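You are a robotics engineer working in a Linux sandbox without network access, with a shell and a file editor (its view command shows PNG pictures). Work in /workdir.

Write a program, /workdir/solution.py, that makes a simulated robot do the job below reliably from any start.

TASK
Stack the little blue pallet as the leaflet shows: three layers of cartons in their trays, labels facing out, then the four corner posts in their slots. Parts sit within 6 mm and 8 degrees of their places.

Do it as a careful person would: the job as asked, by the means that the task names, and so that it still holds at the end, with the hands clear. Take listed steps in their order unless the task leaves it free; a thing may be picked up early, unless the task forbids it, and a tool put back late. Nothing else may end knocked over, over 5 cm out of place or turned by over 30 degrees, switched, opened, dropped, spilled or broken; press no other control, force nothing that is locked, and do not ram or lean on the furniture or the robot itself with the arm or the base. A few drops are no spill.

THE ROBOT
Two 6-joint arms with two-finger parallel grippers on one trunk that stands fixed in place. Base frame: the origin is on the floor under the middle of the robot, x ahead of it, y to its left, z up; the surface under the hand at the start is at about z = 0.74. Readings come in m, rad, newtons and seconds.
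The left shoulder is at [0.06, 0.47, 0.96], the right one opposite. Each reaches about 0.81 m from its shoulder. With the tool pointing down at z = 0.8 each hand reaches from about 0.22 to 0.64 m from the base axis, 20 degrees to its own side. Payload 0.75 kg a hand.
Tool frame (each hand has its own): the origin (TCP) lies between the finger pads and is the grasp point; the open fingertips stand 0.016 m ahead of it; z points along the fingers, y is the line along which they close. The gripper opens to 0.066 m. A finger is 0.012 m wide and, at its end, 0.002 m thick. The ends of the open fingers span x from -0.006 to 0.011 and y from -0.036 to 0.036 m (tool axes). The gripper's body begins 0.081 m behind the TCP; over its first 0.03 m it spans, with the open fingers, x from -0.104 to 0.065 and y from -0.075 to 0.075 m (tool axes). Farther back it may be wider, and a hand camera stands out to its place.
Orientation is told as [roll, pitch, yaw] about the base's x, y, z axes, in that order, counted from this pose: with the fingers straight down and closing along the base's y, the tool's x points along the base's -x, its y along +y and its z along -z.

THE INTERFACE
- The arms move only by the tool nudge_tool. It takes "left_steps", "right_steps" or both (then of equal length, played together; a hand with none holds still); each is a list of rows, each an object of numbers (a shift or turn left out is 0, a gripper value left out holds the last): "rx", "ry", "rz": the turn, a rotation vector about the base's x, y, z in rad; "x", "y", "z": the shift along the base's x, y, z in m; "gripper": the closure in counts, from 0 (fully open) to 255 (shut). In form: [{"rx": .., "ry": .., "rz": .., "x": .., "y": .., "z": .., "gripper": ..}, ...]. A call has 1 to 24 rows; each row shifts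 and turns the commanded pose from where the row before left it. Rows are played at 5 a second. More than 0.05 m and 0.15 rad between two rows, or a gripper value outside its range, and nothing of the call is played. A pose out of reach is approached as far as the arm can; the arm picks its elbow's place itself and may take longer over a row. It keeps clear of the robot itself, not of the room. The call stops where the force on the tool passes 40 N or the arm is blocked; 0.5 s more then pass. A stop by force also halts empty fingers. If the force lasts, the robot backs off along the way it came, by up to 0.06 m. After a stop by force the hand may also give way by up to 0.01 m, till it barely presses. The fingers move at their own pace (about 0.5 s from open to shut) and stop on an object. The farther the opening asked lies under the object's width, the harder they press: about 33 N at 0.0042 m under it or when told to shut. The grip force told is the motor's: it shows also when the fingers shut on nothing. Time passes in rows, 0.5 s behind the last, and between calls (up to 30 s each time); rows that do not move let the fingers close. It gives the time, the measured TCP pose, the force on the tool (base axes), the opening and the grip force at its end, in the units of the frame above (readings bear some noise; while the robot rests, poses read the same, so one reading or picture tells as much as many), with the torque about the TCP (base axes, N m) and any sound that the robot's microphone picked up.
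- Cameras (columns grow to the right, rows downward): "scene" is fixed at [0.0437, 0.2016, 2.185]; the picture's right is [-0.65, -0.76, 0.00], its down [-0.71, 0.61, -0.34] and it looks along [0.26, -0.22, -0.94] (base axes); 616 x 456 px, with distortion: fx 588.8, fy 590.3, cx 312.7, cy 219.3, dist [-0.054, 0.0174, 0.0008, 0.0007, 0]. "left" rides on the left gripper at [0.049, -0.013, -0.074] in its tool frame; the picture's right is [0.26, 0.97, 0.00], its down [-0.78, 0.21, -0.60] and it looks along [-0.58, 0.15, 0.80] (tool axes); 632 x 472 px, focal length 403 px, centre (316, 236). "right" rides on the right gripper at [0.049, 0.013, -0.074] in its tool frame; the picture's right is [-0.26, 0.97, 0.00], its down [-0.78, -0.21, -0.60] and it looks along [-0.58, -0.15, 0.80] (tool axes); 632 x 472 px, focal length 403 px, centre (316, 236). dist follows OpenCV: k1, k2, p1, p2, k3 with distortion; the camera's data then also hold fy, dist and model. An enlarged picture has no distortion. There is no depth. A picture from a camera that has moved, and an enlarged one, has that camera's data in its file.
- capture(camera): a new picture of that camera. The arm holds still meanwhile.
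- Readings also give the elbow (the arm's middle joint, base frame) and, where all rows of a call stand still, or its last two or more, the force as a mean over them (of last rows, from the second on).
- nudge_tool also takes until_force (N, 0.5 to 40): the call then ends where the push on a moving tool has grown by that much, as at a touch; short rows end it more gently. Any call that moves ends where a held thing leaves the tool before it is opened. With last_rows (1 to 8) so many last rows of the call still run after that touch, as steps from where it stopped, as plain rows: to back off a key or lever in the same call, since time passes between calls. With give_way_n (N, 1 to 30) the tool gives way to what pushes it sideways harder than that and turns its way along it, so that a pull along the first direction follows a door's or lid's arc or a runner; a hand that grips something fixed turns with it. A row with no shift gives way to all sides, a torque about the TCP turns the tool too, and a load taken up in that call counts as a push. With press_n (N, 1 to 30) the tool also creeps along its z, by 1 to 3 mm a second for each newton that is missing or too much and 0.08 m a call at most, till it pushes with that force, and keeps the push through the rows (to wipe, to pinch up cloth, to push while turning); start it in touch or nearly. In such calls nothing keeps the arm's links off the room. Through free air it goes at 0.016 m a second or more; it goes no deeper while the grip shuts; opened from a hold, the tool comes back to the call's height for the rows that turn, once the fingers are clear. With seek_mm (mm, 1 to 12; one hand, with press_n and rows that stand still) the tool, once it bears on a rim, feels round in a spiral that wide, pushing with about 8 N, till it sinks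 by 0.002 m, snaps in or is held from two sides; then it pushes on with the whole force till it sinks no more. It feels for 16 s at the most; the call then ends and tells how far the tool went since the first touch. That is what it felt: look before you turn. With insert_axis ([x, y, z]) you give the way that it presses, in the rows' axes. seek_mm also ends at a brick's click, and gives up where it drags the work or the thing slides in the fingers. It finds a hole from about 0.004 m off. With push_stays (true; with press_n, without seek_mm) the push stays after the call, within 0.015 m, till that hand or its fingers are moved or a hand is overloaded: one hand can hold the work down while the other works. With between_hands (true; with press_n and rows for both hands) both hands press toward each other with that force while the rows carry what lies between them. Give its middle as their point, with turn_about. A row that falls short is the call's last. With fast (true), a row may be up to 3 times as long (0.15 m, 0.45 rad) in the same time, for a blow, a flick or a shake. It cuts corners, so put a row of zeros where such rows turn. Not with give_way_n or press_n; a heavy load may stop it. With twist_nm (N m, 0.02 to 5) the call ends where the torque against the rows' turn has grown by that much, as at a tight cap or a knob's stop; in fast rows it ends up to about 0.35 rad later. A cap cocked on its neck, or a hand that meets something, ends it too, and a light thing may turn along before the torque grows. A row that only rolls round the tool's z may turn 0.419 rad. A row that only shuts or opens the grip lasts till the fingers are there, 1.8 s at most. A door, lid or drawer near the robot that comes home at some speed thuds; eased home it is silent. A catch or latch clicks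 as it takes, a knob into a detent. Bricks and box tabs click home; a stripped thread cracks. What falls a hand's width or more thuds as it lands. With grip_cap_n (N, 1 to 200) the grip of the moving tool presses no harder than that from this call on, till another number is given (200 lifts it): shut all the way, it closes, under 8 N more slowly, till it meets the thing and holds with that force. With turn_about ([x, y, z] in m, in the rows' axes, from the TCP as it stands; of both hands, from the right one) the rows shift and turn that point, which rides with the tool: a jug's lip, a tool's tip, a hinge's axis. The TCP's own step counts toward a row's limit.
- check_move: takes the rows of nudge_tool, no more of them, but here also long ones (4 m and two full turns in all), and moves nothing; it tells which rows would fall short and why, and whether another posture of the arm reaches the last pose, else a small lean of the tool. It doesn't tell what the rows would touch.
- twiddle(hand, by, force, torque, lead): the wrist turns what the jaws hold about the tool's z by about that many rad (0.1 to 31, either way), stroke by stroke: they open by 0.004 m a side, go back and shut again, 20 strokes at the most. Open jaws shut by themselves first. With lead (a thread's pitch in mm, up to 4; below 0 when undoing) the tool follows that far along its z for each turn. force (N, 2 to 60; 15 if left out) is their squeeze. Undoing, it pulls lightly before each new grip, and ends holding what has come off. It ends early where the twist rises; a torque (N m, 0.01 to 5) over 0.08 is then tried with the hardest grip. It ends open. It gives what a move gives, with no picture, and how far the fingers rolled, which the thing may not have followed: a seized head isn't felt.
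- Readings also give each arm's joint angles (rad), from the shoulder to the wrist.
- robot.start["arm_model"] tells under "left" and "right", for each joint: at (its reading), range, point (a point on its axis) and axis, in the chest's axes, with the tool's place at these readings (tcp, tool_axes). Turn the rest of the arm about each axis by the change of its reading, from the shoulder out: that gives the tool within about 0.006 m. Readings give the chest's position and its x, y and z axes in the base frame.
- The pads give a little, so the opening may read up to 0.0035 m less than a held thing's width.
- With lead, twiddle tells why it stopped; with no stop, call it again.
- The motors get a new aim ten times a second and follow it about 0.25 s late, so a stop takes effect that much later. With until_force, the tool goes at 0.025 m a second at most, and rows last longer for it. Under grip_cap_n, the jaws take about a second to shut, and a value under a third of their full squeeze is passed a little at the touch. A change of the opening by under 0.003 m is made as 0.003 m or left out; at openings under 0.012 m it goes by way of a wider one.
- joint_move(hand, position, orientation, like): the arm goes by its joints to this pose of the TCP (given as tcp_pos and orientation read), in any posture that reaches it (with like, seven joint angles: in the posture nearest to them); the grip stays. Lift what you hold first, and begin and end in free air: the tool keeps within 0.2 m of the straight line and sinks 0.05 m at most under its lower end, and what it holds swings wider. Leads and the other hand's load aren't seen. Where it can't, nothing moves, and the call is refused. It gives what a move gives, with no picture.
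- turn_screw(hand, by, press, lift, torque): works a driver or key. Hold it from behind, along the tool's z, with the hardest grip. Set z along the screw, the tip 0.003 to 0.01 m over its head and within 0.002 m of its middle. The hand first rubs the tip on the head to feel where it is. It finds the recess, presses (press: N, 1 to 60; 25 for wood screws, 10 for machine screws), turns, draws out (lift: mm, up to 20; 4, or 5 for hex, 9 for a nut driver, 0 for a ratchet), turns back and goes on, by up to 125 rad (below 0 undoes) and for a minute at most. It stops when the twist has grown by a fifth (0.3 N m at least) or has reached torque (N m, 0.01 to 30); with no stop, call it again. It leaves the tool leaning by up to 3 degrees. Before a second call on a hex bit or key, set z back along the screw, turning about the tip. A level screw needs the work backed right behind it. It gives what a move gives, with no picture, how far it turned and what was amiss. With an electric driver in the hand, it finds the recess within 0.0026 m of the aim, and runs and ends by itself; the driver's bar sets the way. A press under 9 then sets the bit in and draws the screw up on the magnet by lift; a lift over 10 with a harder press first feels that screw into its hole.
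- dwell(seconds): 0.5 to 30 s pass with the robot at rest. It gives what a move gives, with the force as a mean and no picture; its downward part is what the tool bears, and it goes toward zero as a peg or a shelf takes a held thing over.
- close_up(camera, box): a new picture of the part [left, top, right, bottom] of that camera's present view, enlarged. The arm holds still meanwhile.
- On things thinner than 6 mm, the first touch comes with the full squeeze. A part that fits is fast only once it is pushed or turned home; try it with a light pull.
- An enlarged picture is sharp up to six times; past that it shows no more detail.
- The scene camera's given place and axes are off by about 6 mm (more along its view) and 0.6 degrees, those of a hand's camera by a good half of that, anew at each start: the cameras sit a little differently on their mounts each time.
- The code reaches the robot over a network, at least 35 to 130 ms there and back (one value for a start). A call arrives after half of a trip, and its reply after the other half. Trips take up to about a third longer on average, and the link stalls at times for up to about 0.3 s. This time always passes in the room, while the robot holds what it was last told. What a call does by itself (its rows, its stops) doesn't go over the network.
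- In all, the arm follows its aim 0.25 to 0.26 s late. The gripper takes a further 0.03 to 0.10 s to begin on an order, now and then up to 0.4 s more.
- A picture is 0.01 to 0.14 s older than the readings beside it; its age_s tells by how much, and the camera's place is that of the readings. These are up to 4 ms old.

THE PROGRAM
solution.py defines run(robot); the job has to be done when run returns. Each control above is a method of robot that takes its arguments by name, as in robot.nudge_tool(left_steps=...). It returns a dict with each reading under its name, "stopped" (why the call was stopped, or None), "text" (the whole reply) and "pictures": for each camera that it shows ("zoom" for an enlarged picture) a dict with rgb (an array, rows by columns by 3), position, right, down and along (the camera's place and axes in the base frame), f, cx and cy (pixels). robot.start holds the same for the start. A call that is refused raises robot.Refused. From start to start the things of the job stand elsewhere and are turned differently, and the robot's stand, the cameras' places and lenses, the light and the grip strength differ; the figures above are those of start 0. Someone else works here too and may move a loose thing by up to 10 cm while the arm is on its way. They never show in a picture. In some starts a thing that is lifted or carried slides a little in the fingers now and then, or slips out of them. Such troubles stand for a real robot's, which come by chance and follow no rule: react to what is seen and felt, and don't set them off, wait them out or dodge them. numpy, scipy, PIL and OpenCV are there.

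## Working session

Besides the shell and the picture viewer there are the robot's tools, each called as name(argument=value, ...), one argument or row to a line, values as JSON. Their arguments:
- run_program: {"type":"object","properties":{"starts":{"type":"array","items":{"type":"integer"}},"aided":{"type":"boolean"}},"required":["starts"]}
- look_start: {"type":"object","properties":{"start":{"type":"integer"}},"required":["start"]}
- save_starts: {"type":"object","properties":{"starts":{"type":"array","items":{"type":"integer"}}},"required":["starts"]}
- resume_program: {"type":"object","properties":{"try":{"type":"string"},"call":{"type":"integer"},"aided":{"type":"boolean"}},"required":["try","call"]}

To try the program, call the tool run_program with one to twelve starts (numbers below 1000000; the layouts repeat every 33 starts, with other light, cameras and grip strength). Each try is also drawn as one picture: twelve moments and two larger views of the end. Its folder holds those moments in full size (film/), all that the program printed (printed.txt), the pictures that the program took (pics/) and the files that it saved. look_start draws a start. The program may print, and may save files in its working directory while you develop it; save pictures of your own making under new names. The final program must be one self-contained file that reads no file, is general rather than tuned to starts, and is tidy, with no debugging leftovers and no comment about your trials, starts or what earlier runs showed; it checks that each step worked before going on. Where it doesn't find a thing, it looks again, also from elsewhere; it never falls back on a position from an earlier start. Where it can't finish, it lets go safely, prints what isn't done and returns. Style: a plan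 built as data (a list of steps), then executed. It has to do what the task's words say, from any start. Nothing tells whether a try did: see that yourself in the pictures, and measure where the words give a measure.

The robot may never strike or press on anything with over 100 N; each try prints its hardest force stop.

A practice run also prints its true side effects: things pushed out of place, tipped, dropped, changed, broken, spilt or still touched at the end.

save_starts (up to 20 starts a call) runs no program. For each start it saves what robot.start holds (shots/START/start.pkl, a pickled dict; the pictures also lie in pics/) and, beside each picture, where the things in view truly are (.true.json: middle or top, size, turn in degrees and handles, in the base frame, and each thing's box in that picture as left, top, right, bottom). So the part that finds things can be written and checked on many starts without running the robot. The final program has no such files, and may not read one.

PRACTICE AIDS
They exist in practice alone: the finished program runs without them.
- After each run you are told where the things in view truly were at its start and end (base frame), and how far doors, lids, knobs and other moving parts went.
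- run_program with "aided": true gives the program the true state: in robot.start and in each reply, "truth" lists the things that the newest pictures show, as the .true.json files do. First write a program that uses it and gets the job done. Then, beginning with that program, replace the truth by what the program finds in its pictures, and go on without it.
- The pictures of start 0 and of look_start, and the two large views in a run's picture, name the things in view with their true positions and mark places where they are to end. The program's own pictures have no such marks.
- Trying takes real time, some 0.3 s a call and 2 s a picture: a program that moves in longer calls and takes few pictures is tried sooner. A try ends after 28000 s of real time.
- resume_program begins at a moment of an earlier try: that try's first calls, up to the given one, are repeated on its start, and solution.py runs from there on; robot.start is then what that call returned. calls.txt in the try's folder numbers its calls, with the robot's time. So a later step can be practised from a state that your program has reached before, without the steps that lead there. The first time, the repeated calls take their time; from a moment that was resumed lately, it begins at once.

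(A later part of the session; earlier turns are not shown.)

```bash
cd /workdir && cat src/04_vision.py src/04z_finder.py
```

```text
# ---------------------------------------------------------------- pictures

OPPONENT = np.array([[1 / 3, 1 / 3, 1 / 3], [2.0, -2.0, 0.0], [1.2, 1.2, -2.4]])
CHROMA = np.array([[1.0, -1.0, 0.0], [0.5, 0.5, -1.0], [1 / 3, 1 / 3, 1 / 3]])
Samples = namedtuple("Samples", "points tangents contrast strength weight length")
Match = namedtuple("Match", "pose information pull share support length surprise")


def camera_pose(picture):
    axes = np.array([picture["right"], picture["down"], picture["along"]]).T
    return compose(Rotation.from_matrix(axes).as_matrix(), picture["position"])


def best_twist(tables, spread):
    """The twist within a spread that lays most edge points on edges, by the cross-entropy method."""
    score, travel = map(np.vstack, zip(*tables))
    reach, rows = score.shape[1] // 2, np.arange(len(score))
    best, root, prior = np.zeros(6), np.linalg.cholesky(spread) * 1.2, inverse(spread)
    for _ in range(3 + 2 * len(tables)):
        twists = best + np.vstack([np.zeros(6), RANDOM.standard_normal((60 * reach + 200, 6)) @ root.T])
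        columns = np.clip(np.rint(twists @ travel.T).astype(int) + reach, 0, 2 * reach)
        merit = 80 * score[rows, columns].sum(1) - 0.5 * (twists @ prior * twists).sum(1)
        elite = twists[np.argsort(-merit)[:25]]
        best, root = elite[0], np.linalg.cholesky(0.7 * np.cov(elite.T) + 1e-4 * spread)
    return best


class View:
    """One undistorted picture, taken by a camera that is a node of the estimate."""

    def __init__(self, picture, camera):
        self.camera, self.rgb = camera, np.asarray(picture["rgb"])
        self.focal, self.middle = picture["f"], np.array([picture["cx"], picture["cy"]]) - 0.5
        self.size = np.array(self.rgb.shape[1::-1])
        self.light = cv2.GaussianBlur((self.rgb.astype(np.float32) + 12) ** 2, (0, 0), 0.6)
        self.hidden = np.zeros(self.rgb.shape[:2], np.uint8)
        self.tints = self.colours = None

    def freeze(self):
        """Keeps the camera's pose as it is known now, so that the picture still serves when the arm has moved."""
        self.camera = Node(Belief(), None, self.camera.pose(), np.zeros(6))

    def project(self, points):
        local = carry(inverse(self.camera.pose()), points)
        return self.middle + self.focal * local[..., :2] / np.maximum(local[..., 2:], 1e-3), local[..., 2]

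    def rays(self, pixels):
        return np.c_[(pixels - self.middle) / self.focal, np.ones(len(pixels))] @ self.camera.pose()[:3, :3].T

    def lookup(self, image, pixels):
        index = np.clip(np.rint(pixels), 0, self.size - 1).astype(int)
        return image[index[..., 1], index[..., 0]]

    def shows(self, pixels):
        inside = ((pixels > 3) & (pixels < self.size - 4)).all(-1)
        return inside & (self.lookup(self.hidden, pixels) == 0)

    def frames(self, body):
        pixels, depth = self.project(carry(body.pose(), OUTLINES[body.kind]))
        return np.mean(self.shows(pixels) & (depth > 0)) > 0.1

    def in_sight(self, points, scene):
        pixels, depth = self.project(points)
        met = cast(self.camera.pose()[:3, 3], self.rays(pixels), scene)[0]
        return self.shows(pixels) & (met > depth - 3 * MM)

    def hide_hull(self, points, margin):
        pixels, depth = self.project(points)
        hull = cv2.convexHull(np.clip(pixels[depth > 0.004], -9000, 9000).astype(np.int32))
        cv2.fillConvexPoly(self.hidden, hull, 1)
        cv2.polylines(self.hidden, [hull], True, 1, 2 * margin)

    def hide_balls(self, points, radii):
        for pixel, depth, radius in zip(*self.project(points), radii):
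            if depth > 0.05 and np.abs(pixel).max() < 5000:
                cv2.circle(self.hidden, (int(pixel[0]), int(pixel[1])), int(self.focal * radius / depth), 1, -1)

    # Edges

    def edge_samples(self, shape, pose, others):
        """Points on those edges of a shape that should show, with the contrast expected across them."""
        ends = self.project(carry(pose, shape.edges.reshape(-1, 3)))[0].reshape(-1, 2, 2)
        lengths = np.minimum(norm(ends[:, 1] - ends[:, 0], axis=1), 600)
        counts = (lengths / max(6.0, lengths.sum() / 600)).astype(int)
        if counts.sum() < 8:
            return None
        edge = np.repeat(np.arange(len(counts)), counts)
        part = (np.arange(len(edge)) - (np.cumsum(counts) - counts)[edge] + 0.5) / counts[edge]
        span = shape.edges[edge, 1] - shape.edges[edge, 0]
        points, tangents = shape.edges[edge, 0] + part[:, None] * span, span / norm(span, axis=1, keepdims=True)
        pixels, normals, _, depth = self.linearise(points, tangents, pose)
        rays = self.rays(np.vstack([pixels + aside * normals for aside in (0.3, -0.3, 0.03, -0.03)]))
        met, colour = cast(self.camera.pose()[:3, 3], rays, others + [(shape, pose)])
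        contrast = np.subtract(*np.split(colour @ OPPONENT.T, 4)[:2])
        strength = norm(contrast, axis=1)
        keep = (self.shows(pixels) & (depth > 0.02) & (strength > 0.15)
                & (np.abs(np.minimum(*np.split(met, 4)[2:]) - depth) < MM + 0.006 * depth))
        if keep.sum() < 8:
            return None
        bias = 0.3 ** 2 + (0.25 * MM * self.focal / depth[keep]) ** 2
        weight = 1 / (0.4 ** 2 + bias * np.bincount(edge[keep])[edge[keep]] / 2)
        return Samples(points[keep], tangents[keep], contrast[keep] / strength[keep, None], strength[keep],
                       weight, (norm(span, axis=1) / counts[edge])[keep])

    def linearise(self, points, tangents, pose):
        """Pixels and normals of edge points, and their travel along the normal for a twist of the body."""
        relative = inverse(self.camera.pose()) @ pose
        local, along = carry(relative, points), tangents @ relative[:3, :3].T
        depth = np.maximum(local[:, 2:], 1e-3)
        slope = local[:, :2] / depth
        direction = along[:, :2] - slope * along[:, 2:]
        normals = direction[:, ::-1] * [1, -1] / (norm(direction, axis=1, keepdims=True) + 1e-9)
        push = (np.c_[normals, -(normals * slope).sum(1)] * self.focal / depth) @ relative[:3, :3]
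        return self.middle + self.focal * slope, normals, np.c_[push, np.cross(points, push)], local[:, 2]

    def gradients(self, samples, pixels, normals, reach, step):
        """The expected kind of contrast at offsets from -reach to reach across each edge point."""
        offsets = np.arange(-reach - 1, reach + 1.01, step)
        line = pixels[:, None] + offsets[None, :, None] * normals[:, None]
        light = 0
        for aside in (-1.5, 0, 1.5):
            at = (line + aside * normals[:, None, ::-1] * [-1, 1]).astype(np.float32)
            light = light + cv2.remap(self.light, at, None, cv2.INTER_LINEAR, borderMode=cv2.BORDER_REPLICATE)
        light = light / light.mean(1, keepdims=True) if step < 1 else np.log(light)
        gap = round(2 / step)
        return np.einsum("ntc,nc->nt", light[:, gap:] - light[:, :-gap], samples.contrast @ OPPONENT) / 2

    def edge_scores(self, samples, pose, reach):
        """How well each offset suits each edge point, and the point's travel for a twist of the body."""
        pixels, normals, travel, _ = self.linearise(samples.points, samples.tangents, pose)
        slope = self.gradients(samples, pixels, normals, reach, 1)
        score = np.clip(slope / (np.abs(slope) + 0.15 * samples.strength[:, None] + 0.03), 0, 1).astype(np.float32)
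        slack = 1 + 2 * (reach // 25)
        score = cv2.GaussianBlur(cv2.dilate(score, np.ones((1, slack))), (0, 1), 0.6 + reach / 30)
        score *= (np.sqrt(samples.weight) / np.sqrt(samples.weight).sum())[:, None]
        return score, travel

    def match(self, shape, expected, spread, others, guess=None, max_reach=60):
        """Fits a shape near its expected pose or, within the same spread, near a rough guess."""
        pose, scope = expected, spread
        if guess is not None:
            sight = carry(inverse(guess), self.camera.pose()[None, :3, 3])[0]
            weight = np.diag([1, 1, 1, 0, 0, (5 * MM / (6 * DEG)) ** 2]) / (5 * MM) ** 2
            weight[:3, :3] -= np.outer(sight, sight) / (norm(sight) * 5 * MM) ** 2
            scope = inverse(inverse(spread) + weight)
            away = twist_of(inverse(guess) @ expected)
            pose = guess @ displace(away - scope @ weight @ away)
        for _ in range(3):
            samples = self.edge_samples(shape, pose, others)
            if samples is None:
                return None
            travel = self.linearise(samples.points, samples.tangents, pose)[2]
            reach = int(3 * np.sqrt(np.percentile((travel @ scope * travel).sum(1), 90)))
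            if reach > 1.5 * max_reach:
                return None
            if reach <= 3:
                break
            pose = pose @ displace(best_twist([self.edge_scores(samples, pose, min(reach, max_reach))], scope))
            scope = inverse(inverse(scope) + travel.T @ travel / len(travel) / (reach / 14) ** 2)
        return self.refine(shape, pose, expected, inverse(spread), samples, others)

    def refine(self, shape, pose, expected, prior, samples, others):
        for reach in (4, 3, 2.5):
            if reach == 3:
                samples = self.edge_samples(shape, pose, others) or samples
            pixels, normals, travel, depth = self.linearise(samples.points, samples.tangents, pose)
            slope = self.gradients(samples, pixels, normals, reach, 0.5)
            peak, rows = np.clip(slope.argmax(1), 1, slope.shape[1] - 2), np.arange(len(slope))
            before, top, after = (slope[rows, peak + k] for k in (-1, 0, 1))
            fraction = np.clip(0.5 * (before - after) / np.minimum(before - 2 * top + after, -1e-6), -1, 1)
            offset = (peak + fraction) / 2 - reach
            found = (top > 0.04 + 0.05 * samples.strength) & (np.abs(offset) < reach - 0.5)
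            slack = np.hypot(0.6, 0.25 * MM * self.focal / depth)
            away, step = twist_of(inverse(expected) @ pose), np.zeros(6)
            for _ in range(5):
                weighted = travel.T * (found * samples.weight / (1 + ((offset - travel @ step) / slack) ** 2))
                step = np.linalg.solve(weighted @ travel + prior, weighted @ offset - prior @ away)
            pose = pose @ displace(step)
        rest = offset - travel @ step
        agree = found & (np.abs(rest) < 2 * slack)
        floor = np.diag(doubt(1, 1, 1, 1) ** -2)
        held, possible = ((travel.T * samples.weight * chosen) @ travel + floor for chosen in (agree, 1))
        share = (np.sqrt(samples.weight) * agree).sum() / np.sqrt(samples.weight).sum()
        return Match(pose, weighted @ travel, weighted @ rest, share, eigh(held, possible, eigvals_only=True)[0],
                     samples.length.sum(), (away + step) @ prior @ (away + step))

    # Colours

    def mat_tint(self):
        """The commonest colour where the mat should be, as red-green, yellow-blue and brightness."""
        pixels = self.project(grid(np.arange(0.28, 0.7, 0.006), np.arange(-0.55, 0.55, 0.006), (TABLE,)))[0]
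        light = self.lookup(self.light, pixels[self.shows(pixels)])
        tints = np.log(light[light.max(1) > 60 ** 2]) / 2 @ CHROMA.T
        tints = tints[np.abs(tints[:, 1] - np.median(tints[:, 1])) < 0.15]
        return np.median(tints[tints[:, 0] < np.percentile(tints[:, 0], 10) + 0.08], axis=0)

    def classify(self, mat):
        self.tints = np.log(self.light) / 2 @ CHROMA.T - mat
        red, yellow, bright = np.moveaxis(self.tints, -1, 0)
        glare = self.rgb.min(2) > 225
        card = (yellow > 0.23) & (red > 0.15) & ~glare
        lemon = yellow - red / 2 > 0.41
        self.colours = {"white": glare | (red > 0.1) & (np.abs(yellow - 0.02) < 0.2) & (bright > -0.45),
                        "card": card, "brown": card & ~lemon, "yellow": card & lemon,
                        "blue": (yellow < -0.28) & (red < 0.1),
                        "mat": (np.abs(red) < 0.07) & (np.abs(yellow) < 0.15) & ~glare}

    def vacancy(self, shape, pose, others):
        """The share of a shape's image that shows the bare mat instead."""
        corners = np.clip(self.project(carry(pose, shape.corners()))[0], 0, self.size)
        pixels = grid(*np.linspace(corners.min(0), corners.max(0), 18).T)
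        eye, rays = self.camera.pose()[:3, 3], self.rays(pixels)
        own = self.shows(pixels) & (cast(eye, rays, [(shape, pose)])[0] < cast(eye, rays, others)[0])
        return np.count_nonzero(self.lookup(self.colours["mat"], pixels[own])) / (own.sum() + 20)

    def probe_scores(self, probes, poses):
        shares, seen = [], 0
        for colour, present, points in probes:
            pixels = self.project(carry(poses, points))[0]
            shown = self.shows(pixels)
            hits = shown & (self.lookup(self.colours[colour], pixels) == present)
            shares.append((hits.sum(1) + 0.3) / (shown.sum(1) + 0.5))
            seen = seen + shown.mean(1) / len(probes)
        return np.where(seen > 0.6, 0.7 * np.mean(shares, 0) + 0.3 * np.min(shares, 0), 0)

    def detect(self, kind, area=MAT, least=0.68):
        """Rough poses of everything on the table that has the colours of this kind, best first."""
        shape = SHAPES[kind]
        pitch = 4 * MM if kind in CARTONS else 6 * MM
        places = grid(*(np.arange(low, high, pitch) for low, high in area), (TABLE,))
        colour, _, points = shape.probes[0]
        hub = np.array([0, 0, points[:, Z].mean()])
        crowd = cv2.blur(self.colours[colour].astype(np.float32), (9, 9))
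        ring = hub + carry(turn(Z, np.arange(4) * QUARTER), (points.mean(0) - hub)[None])[:, 0] * (kind == "pallet")
        pixels = self.project(places[:, None] + ring)[0]
        places = places[(self.shows(pixels) & (self.lookup(crowd, pixels) > 0.2)).sum(1) >= 2]
        yaws = np.arange(-21, 22, 3) if kind == "leaflet" else np.arange(0, 360 / shape.symmetry, 7.5)
        found = []
        for yaw in yaws * DEG:
            poses = upright(places[:, X], places[:, Y], yaw)
            poses = poses[self.probe_scores(shape.probes[:1] + shape.probes[-1:], poses) > 0.3]
            found += [pair for pair in zip(self.probe_scores(shape.probes, poses), poses) if pair[0] > least]
        chosen = []
        for _, pose in sorted(found, key=lambda pair: -pair[0]):
            if all(apart(pose, other) > 0.04 for other in chosen):
                chosen.append(pose)
        return chosen

    def label_evidence(self, pose, scene):
        """Two numbers for a carton: the first is positive if the label shows on its +y side or is missing from
        its -y side, the second if the label's blue bar is on its +z side."""
        eye = carry(inverse(pose), self.camera.pose()[None, :3, 3])[0] - [0, 0, 20 * MM]
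        side = np.sign(eye[Y])
        facing = (abs(eye[Y]) - 22 * MM) / norm(eye)
        height = facing * 24 * MM * self.focal / norm(eye)

        def yellowness(along, up):
            points = carry(pose, grid(along, (22 * side,), up) * MM)
            shown = self.in_sight(points, scene)
            return np.median(self.lookup(self.tints[..., 1], self.project(points[shown])[0])) if shown.mean() > 0.3 else np.nan

        if facing < 0.2 or height < 5:
            return 0.0, 0.0
        label, weight = np.linspace(-15, 15, 7), min(height / 10, 2.0)
        middle, flank = (yellowness(along, (13, 18, 23, 28)) for along in (label, (-35, -31, -27, 27, 31, 35)))
        if flank > 0.25 and middle / flank < 0.55:
            rows = np.array([[yellowness(label, (20 + way * z,)) for z in (6, 7.5, 9)] for way in (-1, 1)])
            blueness = np.subtract(*rows.min(1))
            return side * weight, np.sign(blueness) * weight if abs(blueness) > 0.15 and height > 8 else 0.0
        return -side * weight if flank > 0.25 and middle / flank > 0.8 else 0.0, 0.0


# ---------------------------------------------------------------- finding a part in any attitude

VOXEL, VOXELS = 4 * MM, np.array([120, 120, 62])
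COLOURS = {"tray": ("white",), "post": ("card",), "brown": ("brown", "white"), "yellow": ("yellow", "white")}
ROLLS = {"tray": turn(Z, [0]), "post": turn(Z, np.arange(0, 360, 45) * DEG),
         **dict.fromkeys(CARTONS, turn(X, np.arange(0, 180, 30) * DEG))}


def evidence(view, kind, scene, points):
    """For points in space: 1 where a picture shows a kind's colours that the known scene does not explain,
    -1 where it shows other colours, and about 0 where it cannot tell."""
    eye, coarse = view.camera.pose()[:3, 3], np.mgrid[:view.size[Y]:2, :view.size[X]:2]
    rays = view.rays(coarse[::-1].reshape(2, -1).T)
    met, paint = cast(eye, rays, scene)
    red, yellow, _ = CHROMA @ paint.T
    ground, (low, high) = (eye + met[:, None] * rays)[:, :2], np.transpose(MAT)
    pale = (red > 0) & (yellow < 0.3) | ((ground < low) | (ground > high)).any(1)
    gain = np.full(coarse.shape[1:], -1.0)
    for colour in COLOURS[kind]:
        explained = (pale if colour == "white" else yellow > 0.3).reshape(gain.shape)
        shown = view.colours[colour][::2, ::2]
        gain = np.maximum(gain, np.where(shown, 1 - 0.85 * maximum_filter(explained, 3), -1))
    pixels, depth = view.project(points)
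    cells = tuple(np.clip(np.rint(pixels / 2).astype(int)[:, ::-1], 0, np.array(gain.shape) - 1).T)
    visible = view.shows(pixels) & (depth > 0.05) & (depth < met.reshape(gain.shape)[cells] + VOXEL)
    return maximum_filter(gain, 3)[cells] * visible


def rough_pose(views, kind, scene, middle):
    """The pose near a point that covers the most evidence of a part, by an evolution strategy; or None."""
    corner = np.r_[middle[:2] - VOXEL * VOXELS[:2] / 2, TABLE - 2 * VOXEL]
    voxels = corner + VOXEL * np.indices(VOXELS).reshape(3, -1).T
    heat = np.mean([evidence(view, kind, scene, voxels) for view in views], 0) - 0.5 * (voxels[:, Z] - TABLE)
    heat = gaussian_filter(heat.reshape(VOXELS), 0.7)
    chance = np.maximum(gaussian_filter(heat, 2), 1e-3).ravel() ** 4
    hub = OUTLINES[kind].mean(0)
    points = RANDOM.permutation(np.vstack([OUTLINES[kind] - hub, 0.6 * (OUTLINES[kind] - hub)]))[:150]
    poses = shift(*RANDOM.choice(voxels, 15000, p=chance / chance.sum()).T)
    poses = poses @ displace(RANDOM.standard_normal((len(poses), 6)) * doubt(0, 0, 180, 180))
    for size in np.geomspace(1, 0.05, 14):
        cells = np.clip(np.rint((carry(poses, points) - corner) / VOXEL).astype(int), 0, VOXELS - 1)
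        merit = heat[tuple(cells.T)].mean(0)
        elite = poses[np.argsort(-merit)[:100]]
        changes = displace(RANDOM.standard_normal((4000, 6)) * size * 4 * vagueness(kind))
        poses = np.concatenate([elite, np.repeat(elite, 40, 0) @ changes])
    return elite[0] @ shift(*-hub) if merit.max() > 0.05 else None


def vagueness(kind):
    """Deviations about a part's middle, each of which moves its outline by a voxel."""
    squares = OUTLINES[kind].var(0)
    return VOXEL * np.r_[np.ones(3), (squares.sum() - squares) ** -0.5]


def traced_pose(views, kind, scene, rough):
    """Fits a part to the edges in all pictures at once, trying each roll about its axis and favouring poses that
    rest on the table. Returns the share of its edges that the pictures bear out, and the pose."""
    shape, hub, fits = SHAPES[kind], shift(*OUTLINES[kind].mean(0)), []
    spread = adjoint(hub) * vagueness(kind) ** 2 @ adjoint(hub).T

    def agreement(pose):
        matches = filter(None, (view.match(shape, pose, spread / 16, scene) for view in views))
        shares = [match.share for match in matches]
        return sum(shares) / max(len(shares), 2)

    for pose in rough @ hub @ ROLLS[kind] @ inverse(hub):
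        pose = pose @ TURNED_OVER[kind] if pose[Z, Z] < 0 else pose
        for reach, size in ((24, 1), (18, 0.6), (12, 0.25)):
            tables = [view.edge_scores(samples, pose, reach) for view in views
                      if (samples := view.edge_samples(shape, pose, scene)) is not None]
            pose = pose @ displace(best_twist(tables, size ** 2 * spread)) if tables else pose
        rank, flat = stance_of(kind, pose, 6 * MM)
        fits.append((agreement(pose), pose))
        if rank < len(STANCES[kind]):
            fits.append((agreement(flat) + 0.1, flat))
    return max(fits, key=lambda fit: fit[0])
```

```bash
cd /workdir && cat src/05_arm.py; sed -n 1,215p src/06_cell.py
```

```text
# ---------------------------------------------------------------- moving a soft arm

SAG = np.array([[0, -0.2, -0.5, 0, -0.1, 0], [0, -0.11, 0, 0, 0, 0]]) * DEG
FRICTION = np.array([[0.13, 0.35, 0.42, 0.13, 0.12, 0.14], [0, 0.06, 0, 0, 0, 0]]) * DEG
ROW_SHIFT, ROW_TURN, CALL_ROWS = 0.049, 0.148, 24
BRISK, CAREFUL, GENTLE = 0.044, 0.018, 0.007
PARKED = np.array([-0.68, -0.27, 1.81, 0, 1.61, 0])
DRAWN_IN = np.array([0.7, -1.0, 2.4, 0, 1.4, 0])
RISES = np.array([[0, -1, 0, 0, 0.8, 0], [0, -1, 0, 0, 0, 0], [0, -1, 0.8, 0, 0.2, 0]])


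class Arm(Node):
    """An arm: its node holds the offsets between the joints' readings and their true angles.

    Its parent is the true place of the shoulder; the camera's mount and what it holds are its children.
    """

    def __init__(self, belief, robot, hand):
        self.robot, self.hand, self.offsets = robot, hand, np.zeros(6)
        shoulder = Node(belief, None, SHOULDERS[hand], doubt(5, 3, 0.35, 0.2))
        super().__init__(belief, shoulder, None, np.full(6, 2.2 * DEG))
        self.mount = Node(belief, self, camera_mount(hand), doubt(4, 4, 0.4, 0.4))
        self.camera = Node(belief, self.mount, shift(), doubt(0.15, 0.15, 0.03, 0.03))
        self.read(robot.start)
        self.aim, self.adrift = tool_pose(hand, self.reading), True
        self.extra_lag = np.zeros((2, 6))
        self.held = self.grasp = self.mat_tint = None

    def joints(self):
        return self.reading + self.offsets

    def frames(self, joints):
        return link_frames(self.hand, joints, self.parent.local)

    def pose(self):
        return self.frames(self.joints())[-1]

    def own_twists(self):
        return np.array([adjoint(frame)[:, 3 + axis] * (HANDS[self.hand] if axis == Z else 1)
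                         for frame, (axis, _) in zip(self.frames(self.joints()), JOINTS)]).T

    def correct(self, step):
        self.offsets = self.offsets + step

    def solve(self, tools, reach=REACH):
        """True joint angles for tool poses, and which of the poses can be reached."""
        joints, span = solve_joints(self.hand, SHOULDERS[self.hand] @ inverse(self.parent.local) @ tools)
        return joints, (span < reach) & ((joints > JOINT_LOW) & (joints < JOINT_HIGH)).all(-1)

    def reach(self, *tools):
        """True joint angles for the first of some tool poses that is within reach."""
        joints, reached = self.solve(np.array(tools), FULL_STRETCH)
        if not reached.any():
            raise Setback(f"a pose is out of the {self.hand} arm's reach")
        return joints[reached.argmax()]

    def balls(self, joints, opening, load=None):
        """Centres and radii of balls that cover the arm and a load, given as points in the tool frame."""
        frames = self.frames(joints)
        points = np.vstack([*finger_points(opening)] + ([] if load is None else [load]))
        hand = np.vstack([np.c_[points, np.zeros(len(points))], hand_balls(self.hand)])
        link = grid((0,), (0,), np.linspace(0, 0.3, 7))
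        centres = [carry(frames[-1], hand[:, :3]), carry(frames[1], link), carry(frames[2], link)]
        return np.concatenate(centres, -2), np.r_[hand[:, 3], np.full(2 * len(link), 0.042)]

    def load(self):
        return None if self.held is None else carry(self.held.local, OUTLINES[self.held.kind])

    def read(self, reply):
        rotation = Rotation.from_euler("xyz", reply[self.hand + "_orientation"]).as_matrix()
        self.reading = solve_joints(self.hand, compose(rotation, reply[self.hand + "_tcp_pos"]) @ DOWN)[0]
        self.opening = reply[self.hand + "_finger_gap"]

    def lag(self, reading, direction):
        """How far the motors' aim must lead the joints, for directions of travel from -1 to 1."""
        frames, shoulder = link_frames(self.hand, reading), SHOULDERS[self.hand]
        torque = 8 * apart(frames[2], shoulder) + 12 * apart(frames[3], shoulder)
        terms = np.stack([np.ones_like(torque), torque], -1)
        learned = (self.extra_lag[0] * (1 - direction) + self.extra_lag[1] * (1 + direction)) / 2
        return terms @ SAG + terms @ FRICTION * direction + learned

    def play(self, aims, opening=None):
        rows = []
        for aim in aims:
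            move = aim[:3, 3] - self.aim[:3, 3]
            spin = Rotation.from_matrix(aim[:3, :3] @ self.aim[:3, :3].T).as_rotvec()
            parts = int(max(norm(move) / ROW_SHIFT, norm(spin) / ROW_TURN)) + 1
            values = np.round(np.r_[move, spin] / parts, 9).tolist()
            rows += [dict(zip(("x", "y", "z", "rx", "ry", "rz"), values)) for _ in range(parts)]
            self.aim = aim
        if opening is not None:
            rows = rows or [{}]
            rows[0]["gripper"] = 255 if opening == 0 else float(np.clip((66.2 - opening / MM) / 0.26, 0, 255))
        calls = -(-len(rows) // CALL_ROWS)
        for part in np.array_split(np.array(rows), calls):
            reply = self.robot.nudge_tool(**{self.hand + "_steps": list(part)})
            self.read(reply)
            if reply["stopped"]:
                self.aim, self.adrift = tool_pose(self.hand, self.reading), True
                raise Setback(f"the {self.hand} arm was stopped: {reply['stopped']}")

    def grip(self, opening):
        self.play([], opening)

    def follow(self, waypoints, pace=BRISK, opening=None, free=True):
        """Goes through true joint angles, leading each joint by its lag, and relaxes at the end."""
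        if self.adrift:
            self.anchor()
        corners = np.vstack([self.reading, np.reshape(waypoints, (-1, 6)) - self.offsets])
        fine = np.vstack([np.linspace(a, b, 8, endpoint=False) for a, b in zip(corners, corners[1:])] + [corners[-1]])
        tools = tool_pose(self.hand, fine)
        turns = Rotation.from_matrix(tools[1:, :3, :3] @ tools[:-1, :3, :3].transpose(0, 2, 1)).magnitude()
        effort = np.maximum(norm(np.diff(tools[:, :3, 3], axis=0), axis=1), turns * ROW_SHIFT / ROW_TURN) / pace
        progress = np.r_[0, np.cumsum(effort + 1e-9)]
        speeds = [0.6] + [1] * int(np.ceil(progress[-1] - 1.3)) + [0.5, 0.2] if progress[-1] > 0.5 else [1]
        marks = np.cumsum(speeds) / np.sum(speeds) * progress[-1]
        path = np.array([np.interp(marks, progress, joint) for joint in fine.T]).T
        directions = [np.zeros(6)]
        for move in np.diff(np.vstack([self.reading, path]), axis=0):
            directions.append(np.clip(directions[-1] + move / (0.08 * DEG), -1, 1))
        last = directions[-1]
        path, directions = np.vstack([path, path[-1], path[-1]]), np.array(directions[1:] + [last, 0 * last])
        self.play(tool_pose(self.hand, path + self.lag(path, directions)), opening)
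        self.adrift |= free and norm((tools[-1] - tool_pose(self.hand, self.reading))[:3, 3]) > 0.012
        if free and not self.adrift:
            short = np.clip(path[-1] - self.reading, -0.7 * DEG, 0.7 * DEG)
            self.extra_lag = np.clip(self.extra_lag + 0.3 * short * [last < -0.99, last > 0.99], -2 * DEG, 2 * DEG)

    def anchor(self):
        """Makes the commanded pose known again, without moving the arm."""
        reading = self.reading + self.lag(self.reading, 0)
        self.aim = tool_pose(self.hand, reading)
        angles = Rotation.from_matrix((self.aim @ DOWN)[:3, :3]).as_euler("xyz")
        try:
            self.read(self.robot.joint_move(hand=self.hand, position=self.aim[:3, 3].tolist(),
                                            orientation=angles.tolist(), like=np.insert(reading, 2, 0).tolist()))
            self.adrift = False
        except self.robot.Refused:
            self.aim = tool_pose(self.hand, self.reading)

    def glide(self, tools, pace=CAREFUL, opening=None, free=True):
        """Goes in straight lines through tool poses."""
        corners = [self.pose(), *np.reshape(tools, (-1, 4, 4))]
        for tool in corners[1:]:
            self.reach(tool)
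        line = np.concatenate([between(a, b, 3) for a, b in zip(corners, corners[1:])])
        self.follow(self.solve(line)[0], pace, opening, free)

    def rise(self, height):
        """Goes straight up or, at full stretch, up about the shoulder."""
        joints, reached = self.solve(shift(z=height) @ self.pose(), FULL_STRETCH)
        self.follow(joints if reached else self.joints() + RISES[0] * height / 0.5, CAREFUL)

    def miss(self, tool, points):
        return norm(carry(self.pose(), points) - carry(tool, points), axis=1).max()

    def settle(self, tool, tolerance, points=FINGERTIP[None], tries=4):
        """Corrects the pose until points of the tool frame are within a tolerance of their places."""
        for _ in range(tries):
            if self.miss(tool, points) < tolerance:
                break
            self.glide(tool)
        return self.miss(tool, points)

    def photograph(self, box=None):
        if box is None:
            picture = self.robot.capture(camera=self.hand)["pictures"][self.hand]
        else:
            picture = self.robot.close_up(camera=self.hand, box=box)["pictures"]["zoom"]
        rotation = (camera_pose(picture) @ inverse(camera_mount(self.hand)))[:3, :3]
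        self.reading = solve_joints(self.hand, compose(rotation, tool_pose(self.hand, self.reading)[:3, 3]))[0]
        self.loosen(np.full(6, 0.02 * DEG))
        self.camera.attach(self.mount, shift(), doubt(0.15, 0.15, 0.03, 0.03))
        view = View(picture, self.camera)
        for finger in finger_points(self.opening):
            view.hide_hull(carry(self.pose(), finger), 10)
        self.mat_tint = view.mat_tint() if self.mat_tint is None else self.mat_tint
        view.classify(self.mat_tint)
        return view


# ---------------------------------------------------------------- the cell: what is where, and how to get there

ON_TABLE = doubt(2, 0.3, 0.15, 2)
ANYWHERE = doubt(60, 0.3, 0.15, 20)
DISTURBED = doubt(4, 0.3, 0.3, 4)
SWING = np.array([3, 3, 3, 5, 5, 0]) * DEG


def post_seat(corner, inset, floor):
    return turn(Z, corner * QUARTER) @ shift(inset * MM, inset * MM, floor * MM)


def around(body, radius=0.14):
    return [(middle - radius, middle + radius) for middle in body.centre()[:2]]


def slanted_sides(arm, pose):
    """Directions from which an arm can see a thing across its corners, the easiest first."""
    toward = (SHOULDERS[arm.hand] - pose)[:3, 3]
    bearing = np.arctan2(toward[Y], toward[X])
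    bearing -= wrap(bearing - heading(pose) - QUARTER / 2, QUARTER)
    return [(turn(Z, bearing + quarters * QUARTER) @ turn(Y, slant))[:3, Z]
            for quarters, slant in ((0, 0.6), (1, 0.55), (-1, 0.55), (0, 0.2))]


class Cell:
    """The arms, the cameras and the parts, with the means to look at them and travel among them."""

    def __init__(self, robot):
        self.robot, self.belief = robot, Belief()
        self.arms = {hand: Arm(self.belief, robot, hand) for hand in HANDS}
        self.scene_picture, self.mat_tint = robot.start["pictures"]["scene"], None
        self.overhead = Node(self.belief, None, camera_pose(self.scene_picture), doubt(7, 14, 0.7, 0.7))
        self.bodies = [Body(self.belief, kind, None, shift(), ANYWHERE)
                       for kind, count in INVENTORY.items() for _ in range(count)]
        for body in self.bodies:
            body.lost = True
        self.pallet, self.leaflet, self.rack = self.bodies[:3]
        self.bodies += [Body(self.belief, "post", self.rack, post_seat(corner, 41, RACK_FLOOR), doubt(1.2, 0.5, 1, 4))
                        for corner in range(4)]

    def present(self, without=()):
        return [body for body in self.bodies if body not in without and not any(b.lost for b in body.column())]

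    def missing(self):
        return [body for body in self.bodies if body.lost]

    def fallen(self):
        """What has to be righted, from the top down."""
        return sorted(filter(Body.stance, self.present()), key=lambda body: -body.centre()[Z])

    def load(self):
        """What is on the pallet, from the top down."""
        load = [body for body in self.present([self.pallet]) if self.pallet in body.column()]
        return sorted(load, key=lambda body: -body.pose()[Z, 3])

    def bears(self, body):
        return any(other.parent is body for other in self.bodies)

    def top_layer(self):
        """The uppermost tray and its cartons."""
        trays = [body for body in self.load() if body.kind == "tray"][:1]
        return trays + [body for body in self.load() if body.parent in trays]

    def buried(self, body):
        """Whether a body lies under a tray, where it moves only with the pallet."""
        return body.kind != "post" and body in self.load() and body not in self.top_layer()

    def lose(self, body):
        """Gives up the place of a body and, unless it is the pallet or the rack, of what rests on it."""
        for other in self.bodies:
            if other.parent is body and body.kind in STANCES:
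                self.lose(other)
        body.attach(None, flattened(body.pose()), ANYWHERE)
        body.lost, body.strayed, body.label = True, True, 0.0

    def scene(self, without=()):
        return [(body.shape, body.pose()) for body in self.present(without)]

    def obstacles(self, without=(), extra=()):
        """What the arms must keep clear of. What is lost from sight may still be where it last was."""
        bodies = [body for body in self.bodies if body not in without and not body.in_hand()]
        return Obstacles([(body.shape, body.pose()) for body in bodies] + list(extra))

    # Seeing

    def match(self, view, body, guess=None, max_reach=60):
        spread = self.belief.spread(view.camera, body) + np.diag(doubt(0.2, 0.2, 0.15, 0.15) ** 2)
        return view.match(body.shape, body.pose(), spread, self.scene([body]), guess, max_reach)

    def accept(self, view, body, match):
        seen = inverse(view.camera.pose()) @ match.pose
        if match.surprise > 30:
            surprise = np.abs(twist_of(inverse(body.pose()) @ match.pose))
            body.loosen(surprise * (1 if body.stance() else [1, 1, 0.3, 0.3, 0.3, 1]), shift())
        temper = inverse(np.eye(6) + match.information @ np.diag(doubt(0.12, 0.15, 0.12, 0.08) ** 2))
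        self.belief.update(view.camera, body, seen, temper @ match.information, temper @ match.pull)
        body.lost, body.misses = False, 0

    def vacancy(self, view, body, pose):
        return view.vacancy(body.shape, pose, self.scene([body]))

    def measure(self, view, body, guess=None, max_reach=60, least_share=0.55, least_length=0.04):
        """Corrects the estimate by one body; False if it is plainly not there, None if that can't be told."""
        match = self.match(view, body, guess, max_reach)
        if match is None or match.surprise > 12 and self.buried(body):
            return None
        if self.vacancy(view, body, match.pose) > 0.15:
            return False
        pinned = match.support > 0.2 or body.in_hand() and body.kind != "post"
        if match.share > least_share and match.length > least_length and pinned:
            self.accept(view, body, match)
            return True
        return False if match.length > 0.1 and match.share < 0.45 else None

    def guesses(self, view, kind, area, ignored=(), least=0.68):
        """Rough poses of things of a kind on the table that no known body accounts for."""
        scene = self.scene(ignored)
        others, top = Obstacles(scene, furniture=False), SHAPES[kind].probes[0][2]
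        return [guess for guess in view.detect(kind, area, least)
                if others.clearance(carry(guess, grid((0,), (0,), (0.003,)))) > 0.012
                and view.in_sight(np.vstack([carry(guess @ turn(Z, yaw), top) for yaw in (0, np.pi)]), scene).mean() > 0.3]

    def reconsider(self, view, body, **demands):
        """Tries whether a body has been pushed a little. The estimate changes only if the picture bears it out."""
        covariance = self.belief.covariance.copy()
        for depth, part in enumerate(body.column()):
            if part is body or not self.buried(part):
                part.loosen(DISTURBED * 0.6 ** depth)
        if self.measure(view, body, max_reach=90, **demands):
            return True
        self.belief.covariance = covariance
        return False

    def confirm(self, view, body):
        """Measures a body that matters now, allowing for a poorly known camera or a small push."""
        if self.measure(view, body, max_reach=90):
            return True
        if body.parent is None and body.shape.probes and not body.stance():
            guesses = self.guesses(view, body.kind, around(body, 0.07), [body], 0.5)
            if guesses and self.measure(view, body, body.nearest_twin(guesses[0])):
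                return True
        return self.reconsider(view, body)

    def review(self, view):
        """Measures what shows of the pallet and its load, allowing for a push; returns the parts found."""
        found = []
        for body in filter(view.frames, [self.pallet, *self.load()]):
            outcome = self.measure(view, body, max_reach=50)
            if outcome is False and (body is self.pallet or not self.bears(body) and not self.buried(body)):
                outcome = self.reconsider(view, body, least_share=0.72, least_length=0.1)
            found += [body] * bool(outcome)
        return found

    def remeasure(self, view, done=()):
        """Measures everything else that the picture shows, and reads the labels in it."""
        eye, measured = view.camera.pose()[:3, 3], list(done)
        for body in sorted(self.present(done), key=lambda b: (b is not self.pallet, norm(b.centre() - eye))):
            if view.frames(body) and not body.in_hand():
                outcome = self.measure(view, body, max_reach=16)
                measured += [body] * bool(outcome)
                if outcome is False and body.parent is None:
                    body.misses += body.kind in ("tray", *CARTONS)
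                    if body.misses > 1 or self.vacancy(view, body, body.pose()) > 0.25:
                        self.lose(body)
        for body in measured:
            self.read(view, body)

    def read(self, view, body):
        if body.kind in CARTONS:
            label, upside = view.label_evidence(body.pose(), self.scene())
            body.label, body.upside = body.label + label, body.upside + upside
            if body.upside <= -LABEL_SURE and body.parent is None:
                body.turn_over()

    def study(self, view, done=()):
        self.remeasure(view, done)
        self.discover(view)

    def discover(self, view):
        """Looks for whatever is lost."""
        for kind in INVENTORY:
            lost = [body for body in self.missing() if body.kind == kind]
            least = 0.5 if kind == "pallet" and self.bears(self.pallet) else 0.68
            for guess in self.guesses(view, kind, MAT, least=least) if lost else []:
                body = min(lost, key=lambda b: apart(b.pose(), guess), default=None)
                if body is not None and self.adopt(view, body, guess):
                    lost.remove(body)

    def adopt(self, view, body, guess):
        """Tries a rough pose for a lost body and keeps it if the edges agree."""
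        last, best = body.pose(), None
        quarters = (0, 1) if body is self.pallet and not self.bears(body) else (0,)
        guesses = [body.nearest_twin(guess) @ turn(Z, k * QUARTER) for k in quarters]
        body.lost = False
        for guess in guesses:
            body.attach(None, guess, ANYWHERE)
            match = self.match(view, body, guess, 90)
            if match and match.support > 0.2 and match.length > 0.04 and match.share > (best.share if best else 0.62):
                best = match
        body.attach(None, last if best is None else flattened(best.pose), ANYWHERE)
        if best is None:
            body.lost = True
        else:
            self.accept(view, body, best)
            self.read(view, body)
        return not body.lost

    def overhead_view(self, area):
        whole = View(self.scene_picture, self.overhead)
        pixels = whole.project(grid(*area, (TABLE, TABLE + 0.1)))[0]
        box = np.r_[np.clip(pixels.min(0), 0, whole.size - 40), np.clip(pixels.max(0), 40, whole.size)]
        view = View(self.robot.close_up(camera="scene", box=box.astype(int).tolist())["pictures"]["zoom"], self.overhead)
```

```bash
cd /workdir && sed -n 216,430p src/06_cell.py
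```

```text
        for arm in self.arms.values():
            centres, radii = arm.balls(arm.joints(), arm.opening)
            view.hide_balls(centres, radii + 0.018)
        self.mat_tint = view.mat_tint() if self.mat_tint is None else self.mat_tint
        view.classify(self.mat_tint)
        return view

    def look(self, arm, body=None):
        """Takes a picture with a hand's camera; tells whether a body is where it was thought to be."""
        view = arm.photograph()
        found = body is not None and self.confirm(view, body)
        self.study(view, [body] * found)
        return found

    # Travelling

    def clearance(self, arm, joints, obstacles):
        return obstacles.clearance(*arm.balls(joints, arm.opening, arm.load()))

    def route(self, arm, goal):
        """The lowest way, straight in the joints but for a rise at either end, that keeps clear of everything."""
        obstacles, start = self.obstacles(), arm.joints()
        wanted = min(0.025, 0.8 * self.clearance(arm, np.array([start, goal]), obstacles).min())
        ends = []
        for end in (start, goal):
            ends.append([(0, end, 1.0)])
            for lift, (k, rise) in itertools.product((0.1, 0.2, 0.35, 0.55), enumerate(RISES)):
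                via = np.clip(end + lift * rise, JOINT_LOW, JOINT_HIGH)
                room = self.clearance(arm, np.linspace(end, via, 7), obstacles).min()
                ends[-1] += [(lift + 0.15 * k, via, room - wanted)] * int(room > wanted)
        best = -np.inf, None
        for first, last in sorted(itertools.product(*ends), key=lambda pair: pair[0][0] + pair[1][0])[:120]:
            room = self.clearance(arm, np.linspace(first[1], last[1], 30), obstacles)
            margin = min(room.min() - wanted, room[4:-4].min() - min(0.025, 2 * wanted))
            best = max(best, (margin, [first[1], last[1], goal]), key=lambda pair: pair[0])
            if margin >= 0:
                break
        if best[0] + wanted < min(0.002, wanted - 0.002):
            raise Setback(f"the {arm.hand} arm finds no clear way")
        return best[1]

    def disengage(self, arm, closeness=0.007):
        """Edges away from whatever the hand or its load is close to, in a straight line or by a swing of the joints."""
        obstacles, parts = self.obstacles(), np.linspace(0.1, 1, 7)
        if self.clearance(arm, arm.joints(), obstacles) > closeness + 0.006 * (arm.held is not None):
            return
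        steps = grid((0, -1, 1), (0, -1, 1), (1, 0))
        steps = 0.035 * steps[steps.any(1)] / norm(steps[steps.any(1)], axis=1, keepdims=True)
        lines, reached = arm.solve(shift(*steps.T[..., None] * parts) @ arm.pose(), FULL_STRETCH)
        swings = arm.joints() + grid(*[(0, -1, 1)] * 5, (0,))[:, None] * parts[:, None] * SWING
        swings = swings[((swings > JOINT_LOW) & (swings < JOINT_HIGH))[:, -1].all(1) & ~reached.all()]
        ways = np.concatenate([lines[reached.all(1)], swings])
        if len(ways):
            room = np.minimum(self.clearance(arm, ways, obstacles), 0.016)
            merit = room.mean(1) + 2 * room.min(1) + 0.05 * tool_pose(arm.hand, ways[:, -1])[:, Z, 3]
            arm.follow(ways[merit.argmax()], CAREFUL)

    def travel(self, arm, goal, opening=None):
        for other in self.arms.values():
            if other is not arm:
                self.park(other)
        for _ in range(2):
            self.disengage(arm)
            arm.follow(self.route(arm, goal), BRISK, opening)
            if not arm.adrift:
                break

    def park(self, arm, posture=PARKED):
        if np.abs(arm.joints() - posture).max() > 0.15:
            self.disengage(arm)
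            arm.follow(self.route(arm, posture))

    def park_both(self, posture=PARKED):
        for arm in self.arms.values():
            self.park(arm, posture)

    def viewpoint(self, arm, point, distance, sides, subject):
        """Joint angles from which a point shows between the fingers, if possible from one of some directions."""
        sight = np.array([-0.4, -0.11 * HANDS[arm.hand], 0.91])
        tools = np.array([fingers_at((0, 0, 0), *angles) for angles in
                          grid(np.arange(0, 360, 20), (-40, -20, 0, 20, 40), (-25, 0, 25)) * DEG])
        lines = tools[:, :3, :3] @ sight
        tools[:, :3, 3] = point - distance * lines - tools[:, :3, :3] @ arm.mount.local[:3, 3]
        joints, reached = arm.solve(tools)
        astray = np.arccos(np.clip((-lines @ np.transpose([(0, 0, 1)] if sides is None else sides)).max(1), -1, 1))
        cost = astray + 0.2 * np.abs(joints - arm.joints()).max(1) + 0.3 * np.arccos(np.clip(-tools[:, 2, 2], -1, 1))
        obstacles = self.obstacles()
        scene = self.scene([arm.held, *(body for body in self.bodies if subject in body.column())])
        for k in [k for k in np.argsort(cost) if reached[k]]:
            free = cast(point - distance * lines[k], lines[k][None], scene)[0][0] > distance - 0.045
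            if free and self.clearance(arm, joints[k], obstacles) > 0.035:
                return joints[k]
        return None

    def face(self, arm, point, distance, sides=None, subject=None):
        """Brings a hand's camera to look at a point, which may lie within a subject; tells whether there was a way."""
        for stretch in (1, 1.3, 1.7, 2.2):
            joints = self.viewpoint(arm, point, distance * stretch, sides, subject)
            if joints is not None:
                self.travel(arm, joints, None if arm.held else WIDE_OPEN)
                return True
        return False

    def inspect(self, arm, body, distance=0.24, sides=None):
        return self.face(arm, body.centre(), distance, sides, body.column()[-1]) and self.look(arm, body)

    def nearer_arm(self, body):
        return self.arms["left" if body.centre()[Y] > 0 else "right"]

    # Taking stock

    def glance(self):
        self.study(self.overhead_view(((0.22, 1.0), (-0.66, 0.66))))

    def survey_from_above(self):
        for posture in (PARKED, DRAWN_IN):
            self.park_both(posture)
            self.glance()
            for middle in (0, -0.38, 0.38):
                self.study(self.overhead_view(((0.24, 0.84), (middle - 0.3, middle + 0.3))))
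            if not self.missing():
                break

    def sweep(self):
        """Looks over the whole mat with the hands' cameras for as long as something is lost."""
        for distance, y, x in grid((0.4, 0.28), (-0.08, -0.3, -0.52, 0.1, 0.3, 0.5), (0.38, 0.62)):
            arm = self.arms["left" if y > 0 else "right"]
            if self.missing() and self.face(arm, np.array([x, y, TABLE]), distance):
                self.look(arm)

    def track_down(self, body):
        """Looks from above and from three sides for a part that may have tumbled."""
        views, kind = [], body.kind

        def use(view):
            self.remeasure(view, self.review(view))
            view.freeze()
            views.append(view)
            return rough_pose(views, kind, self.scene(), body.centre())

        self.park_both()
        pose = use(self.overhead_view(around(body, 0.3)))
        middle = body.centre() if pose is None else carry(pose, OUTLINES[kind]).mean(0)
        arm = self.arms["left" if middle[Y] > 0 else "right"]
        for side in slanted_sides(arm, upright(*middle[:2], RANDOM.uniform(0, QUARTER)))[:3]:
            if self.face(arm, middle, 0.33, [side], self.pallet):
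                pose = use(arm.photograph())
        share, pose = (0, None) if pose is None else traced_pose(views, kind, self.scene(), pose)
        if share > 0.55:
            body.attach(None, pose, ON_TABLE)
            if body.stance() == len(STANCES[kind]):
                body.loosen(0.4 * vagueness(kind), shift(*OUTLINES[kind].mean(0)))
            body.lost, body.upside = False, 0.0
            if not any(self.inspect(arm, body, distance) for distance in (0.22, 0.3) if not body.lost):
                self.lose(body)

    def search(self):
        """Looks for what is lost: near its last place, from above, in any attitude, and then all over."""
        for body in self.missing():
            arm = self.nearer_arm(body)
            if body.lost and body.strayed and self.face(arm, np.r_[body.centre()[:2], TABLE + 0.02], 0.33):
                self.look(arm)
        if self.missing():
            self.survey_from_above()
        for body in self.missing():
            if body.lost and body.strayed and body.kind in STANCES:
                self.track_down(body)
        self.sweep()
        for body in self.bodies:
            body.searched = body.lost

    def calibrate(self, arm):
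        """Learns an arm's errors from several views of the pallet and of the larger things on its side."""
        marks = [body for body in self.present() if body.kind in ("pallet", "tray", "rack")
                 and (body is self.pallet or self.nearer_arm(body) is arm)]
        marks.sort(key=lambda body: body is self.rack)
        if not any(self.inspect(arm, body, 0.38) for body in marks):
            return False
        for k, body in enumerate(marks + marks[:1]):
            bearing = (2.2 * k + 1.6) * HANDS[arm.hand]
            self.inspect(arm, body, 0.28, [(0.5 * np.cos(bearing), 0.5 * np.sin(bearing), 0.87)])
        return True

    def survey_stack(self, arm):
        """Looks at the stack aslant until the pallet and the top layer have been seen; what never shows is lost."""
        wanted, seen, views = [self.pallet, *self.top_layer()], [], 0
        middle = np.mean([body.centre() for body in wanted], 0) * 0.7 + self.pallet.centre() * 0.3
        for side in slanted_sides(arm, self.pallet.pose()):
            if set(wanted) - set(seen) and self.face(arm, middle, middle[Z] - TABLE + 0.23, [side], self.pallet):
                view = arm.photograph()
                found = self.review(view)
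                self.study(view, found)
                seen, views = seen + found, views + 1
        gone = set(wanted) - {part for body in seen for part in body.column()} if views > 1 else ()
        for body in [body for body in gone if body.parent not in gone]:
            self.lose(body)

    def read_label(self, carton):
        for distance, up in ((0.22, 0.7), (0.3, 0.8), (0.2, 0.55)):
            if carton.is_read() or carton.lost:
                break
            ways = (1, -1) if abs(carton.label) < LABEL_SURE else (np.sign(carton.label),)
            sides = np.outer(ways, np.sqrt(1 - up ** 2) * carton.pose()[:3, Y]) + [0, 0, up]
            self.inspect(self.nearer_arm(carton), carton, distance, sides / norm(sides, axis=1, keepdims=True))
        return carton.is_read()
```

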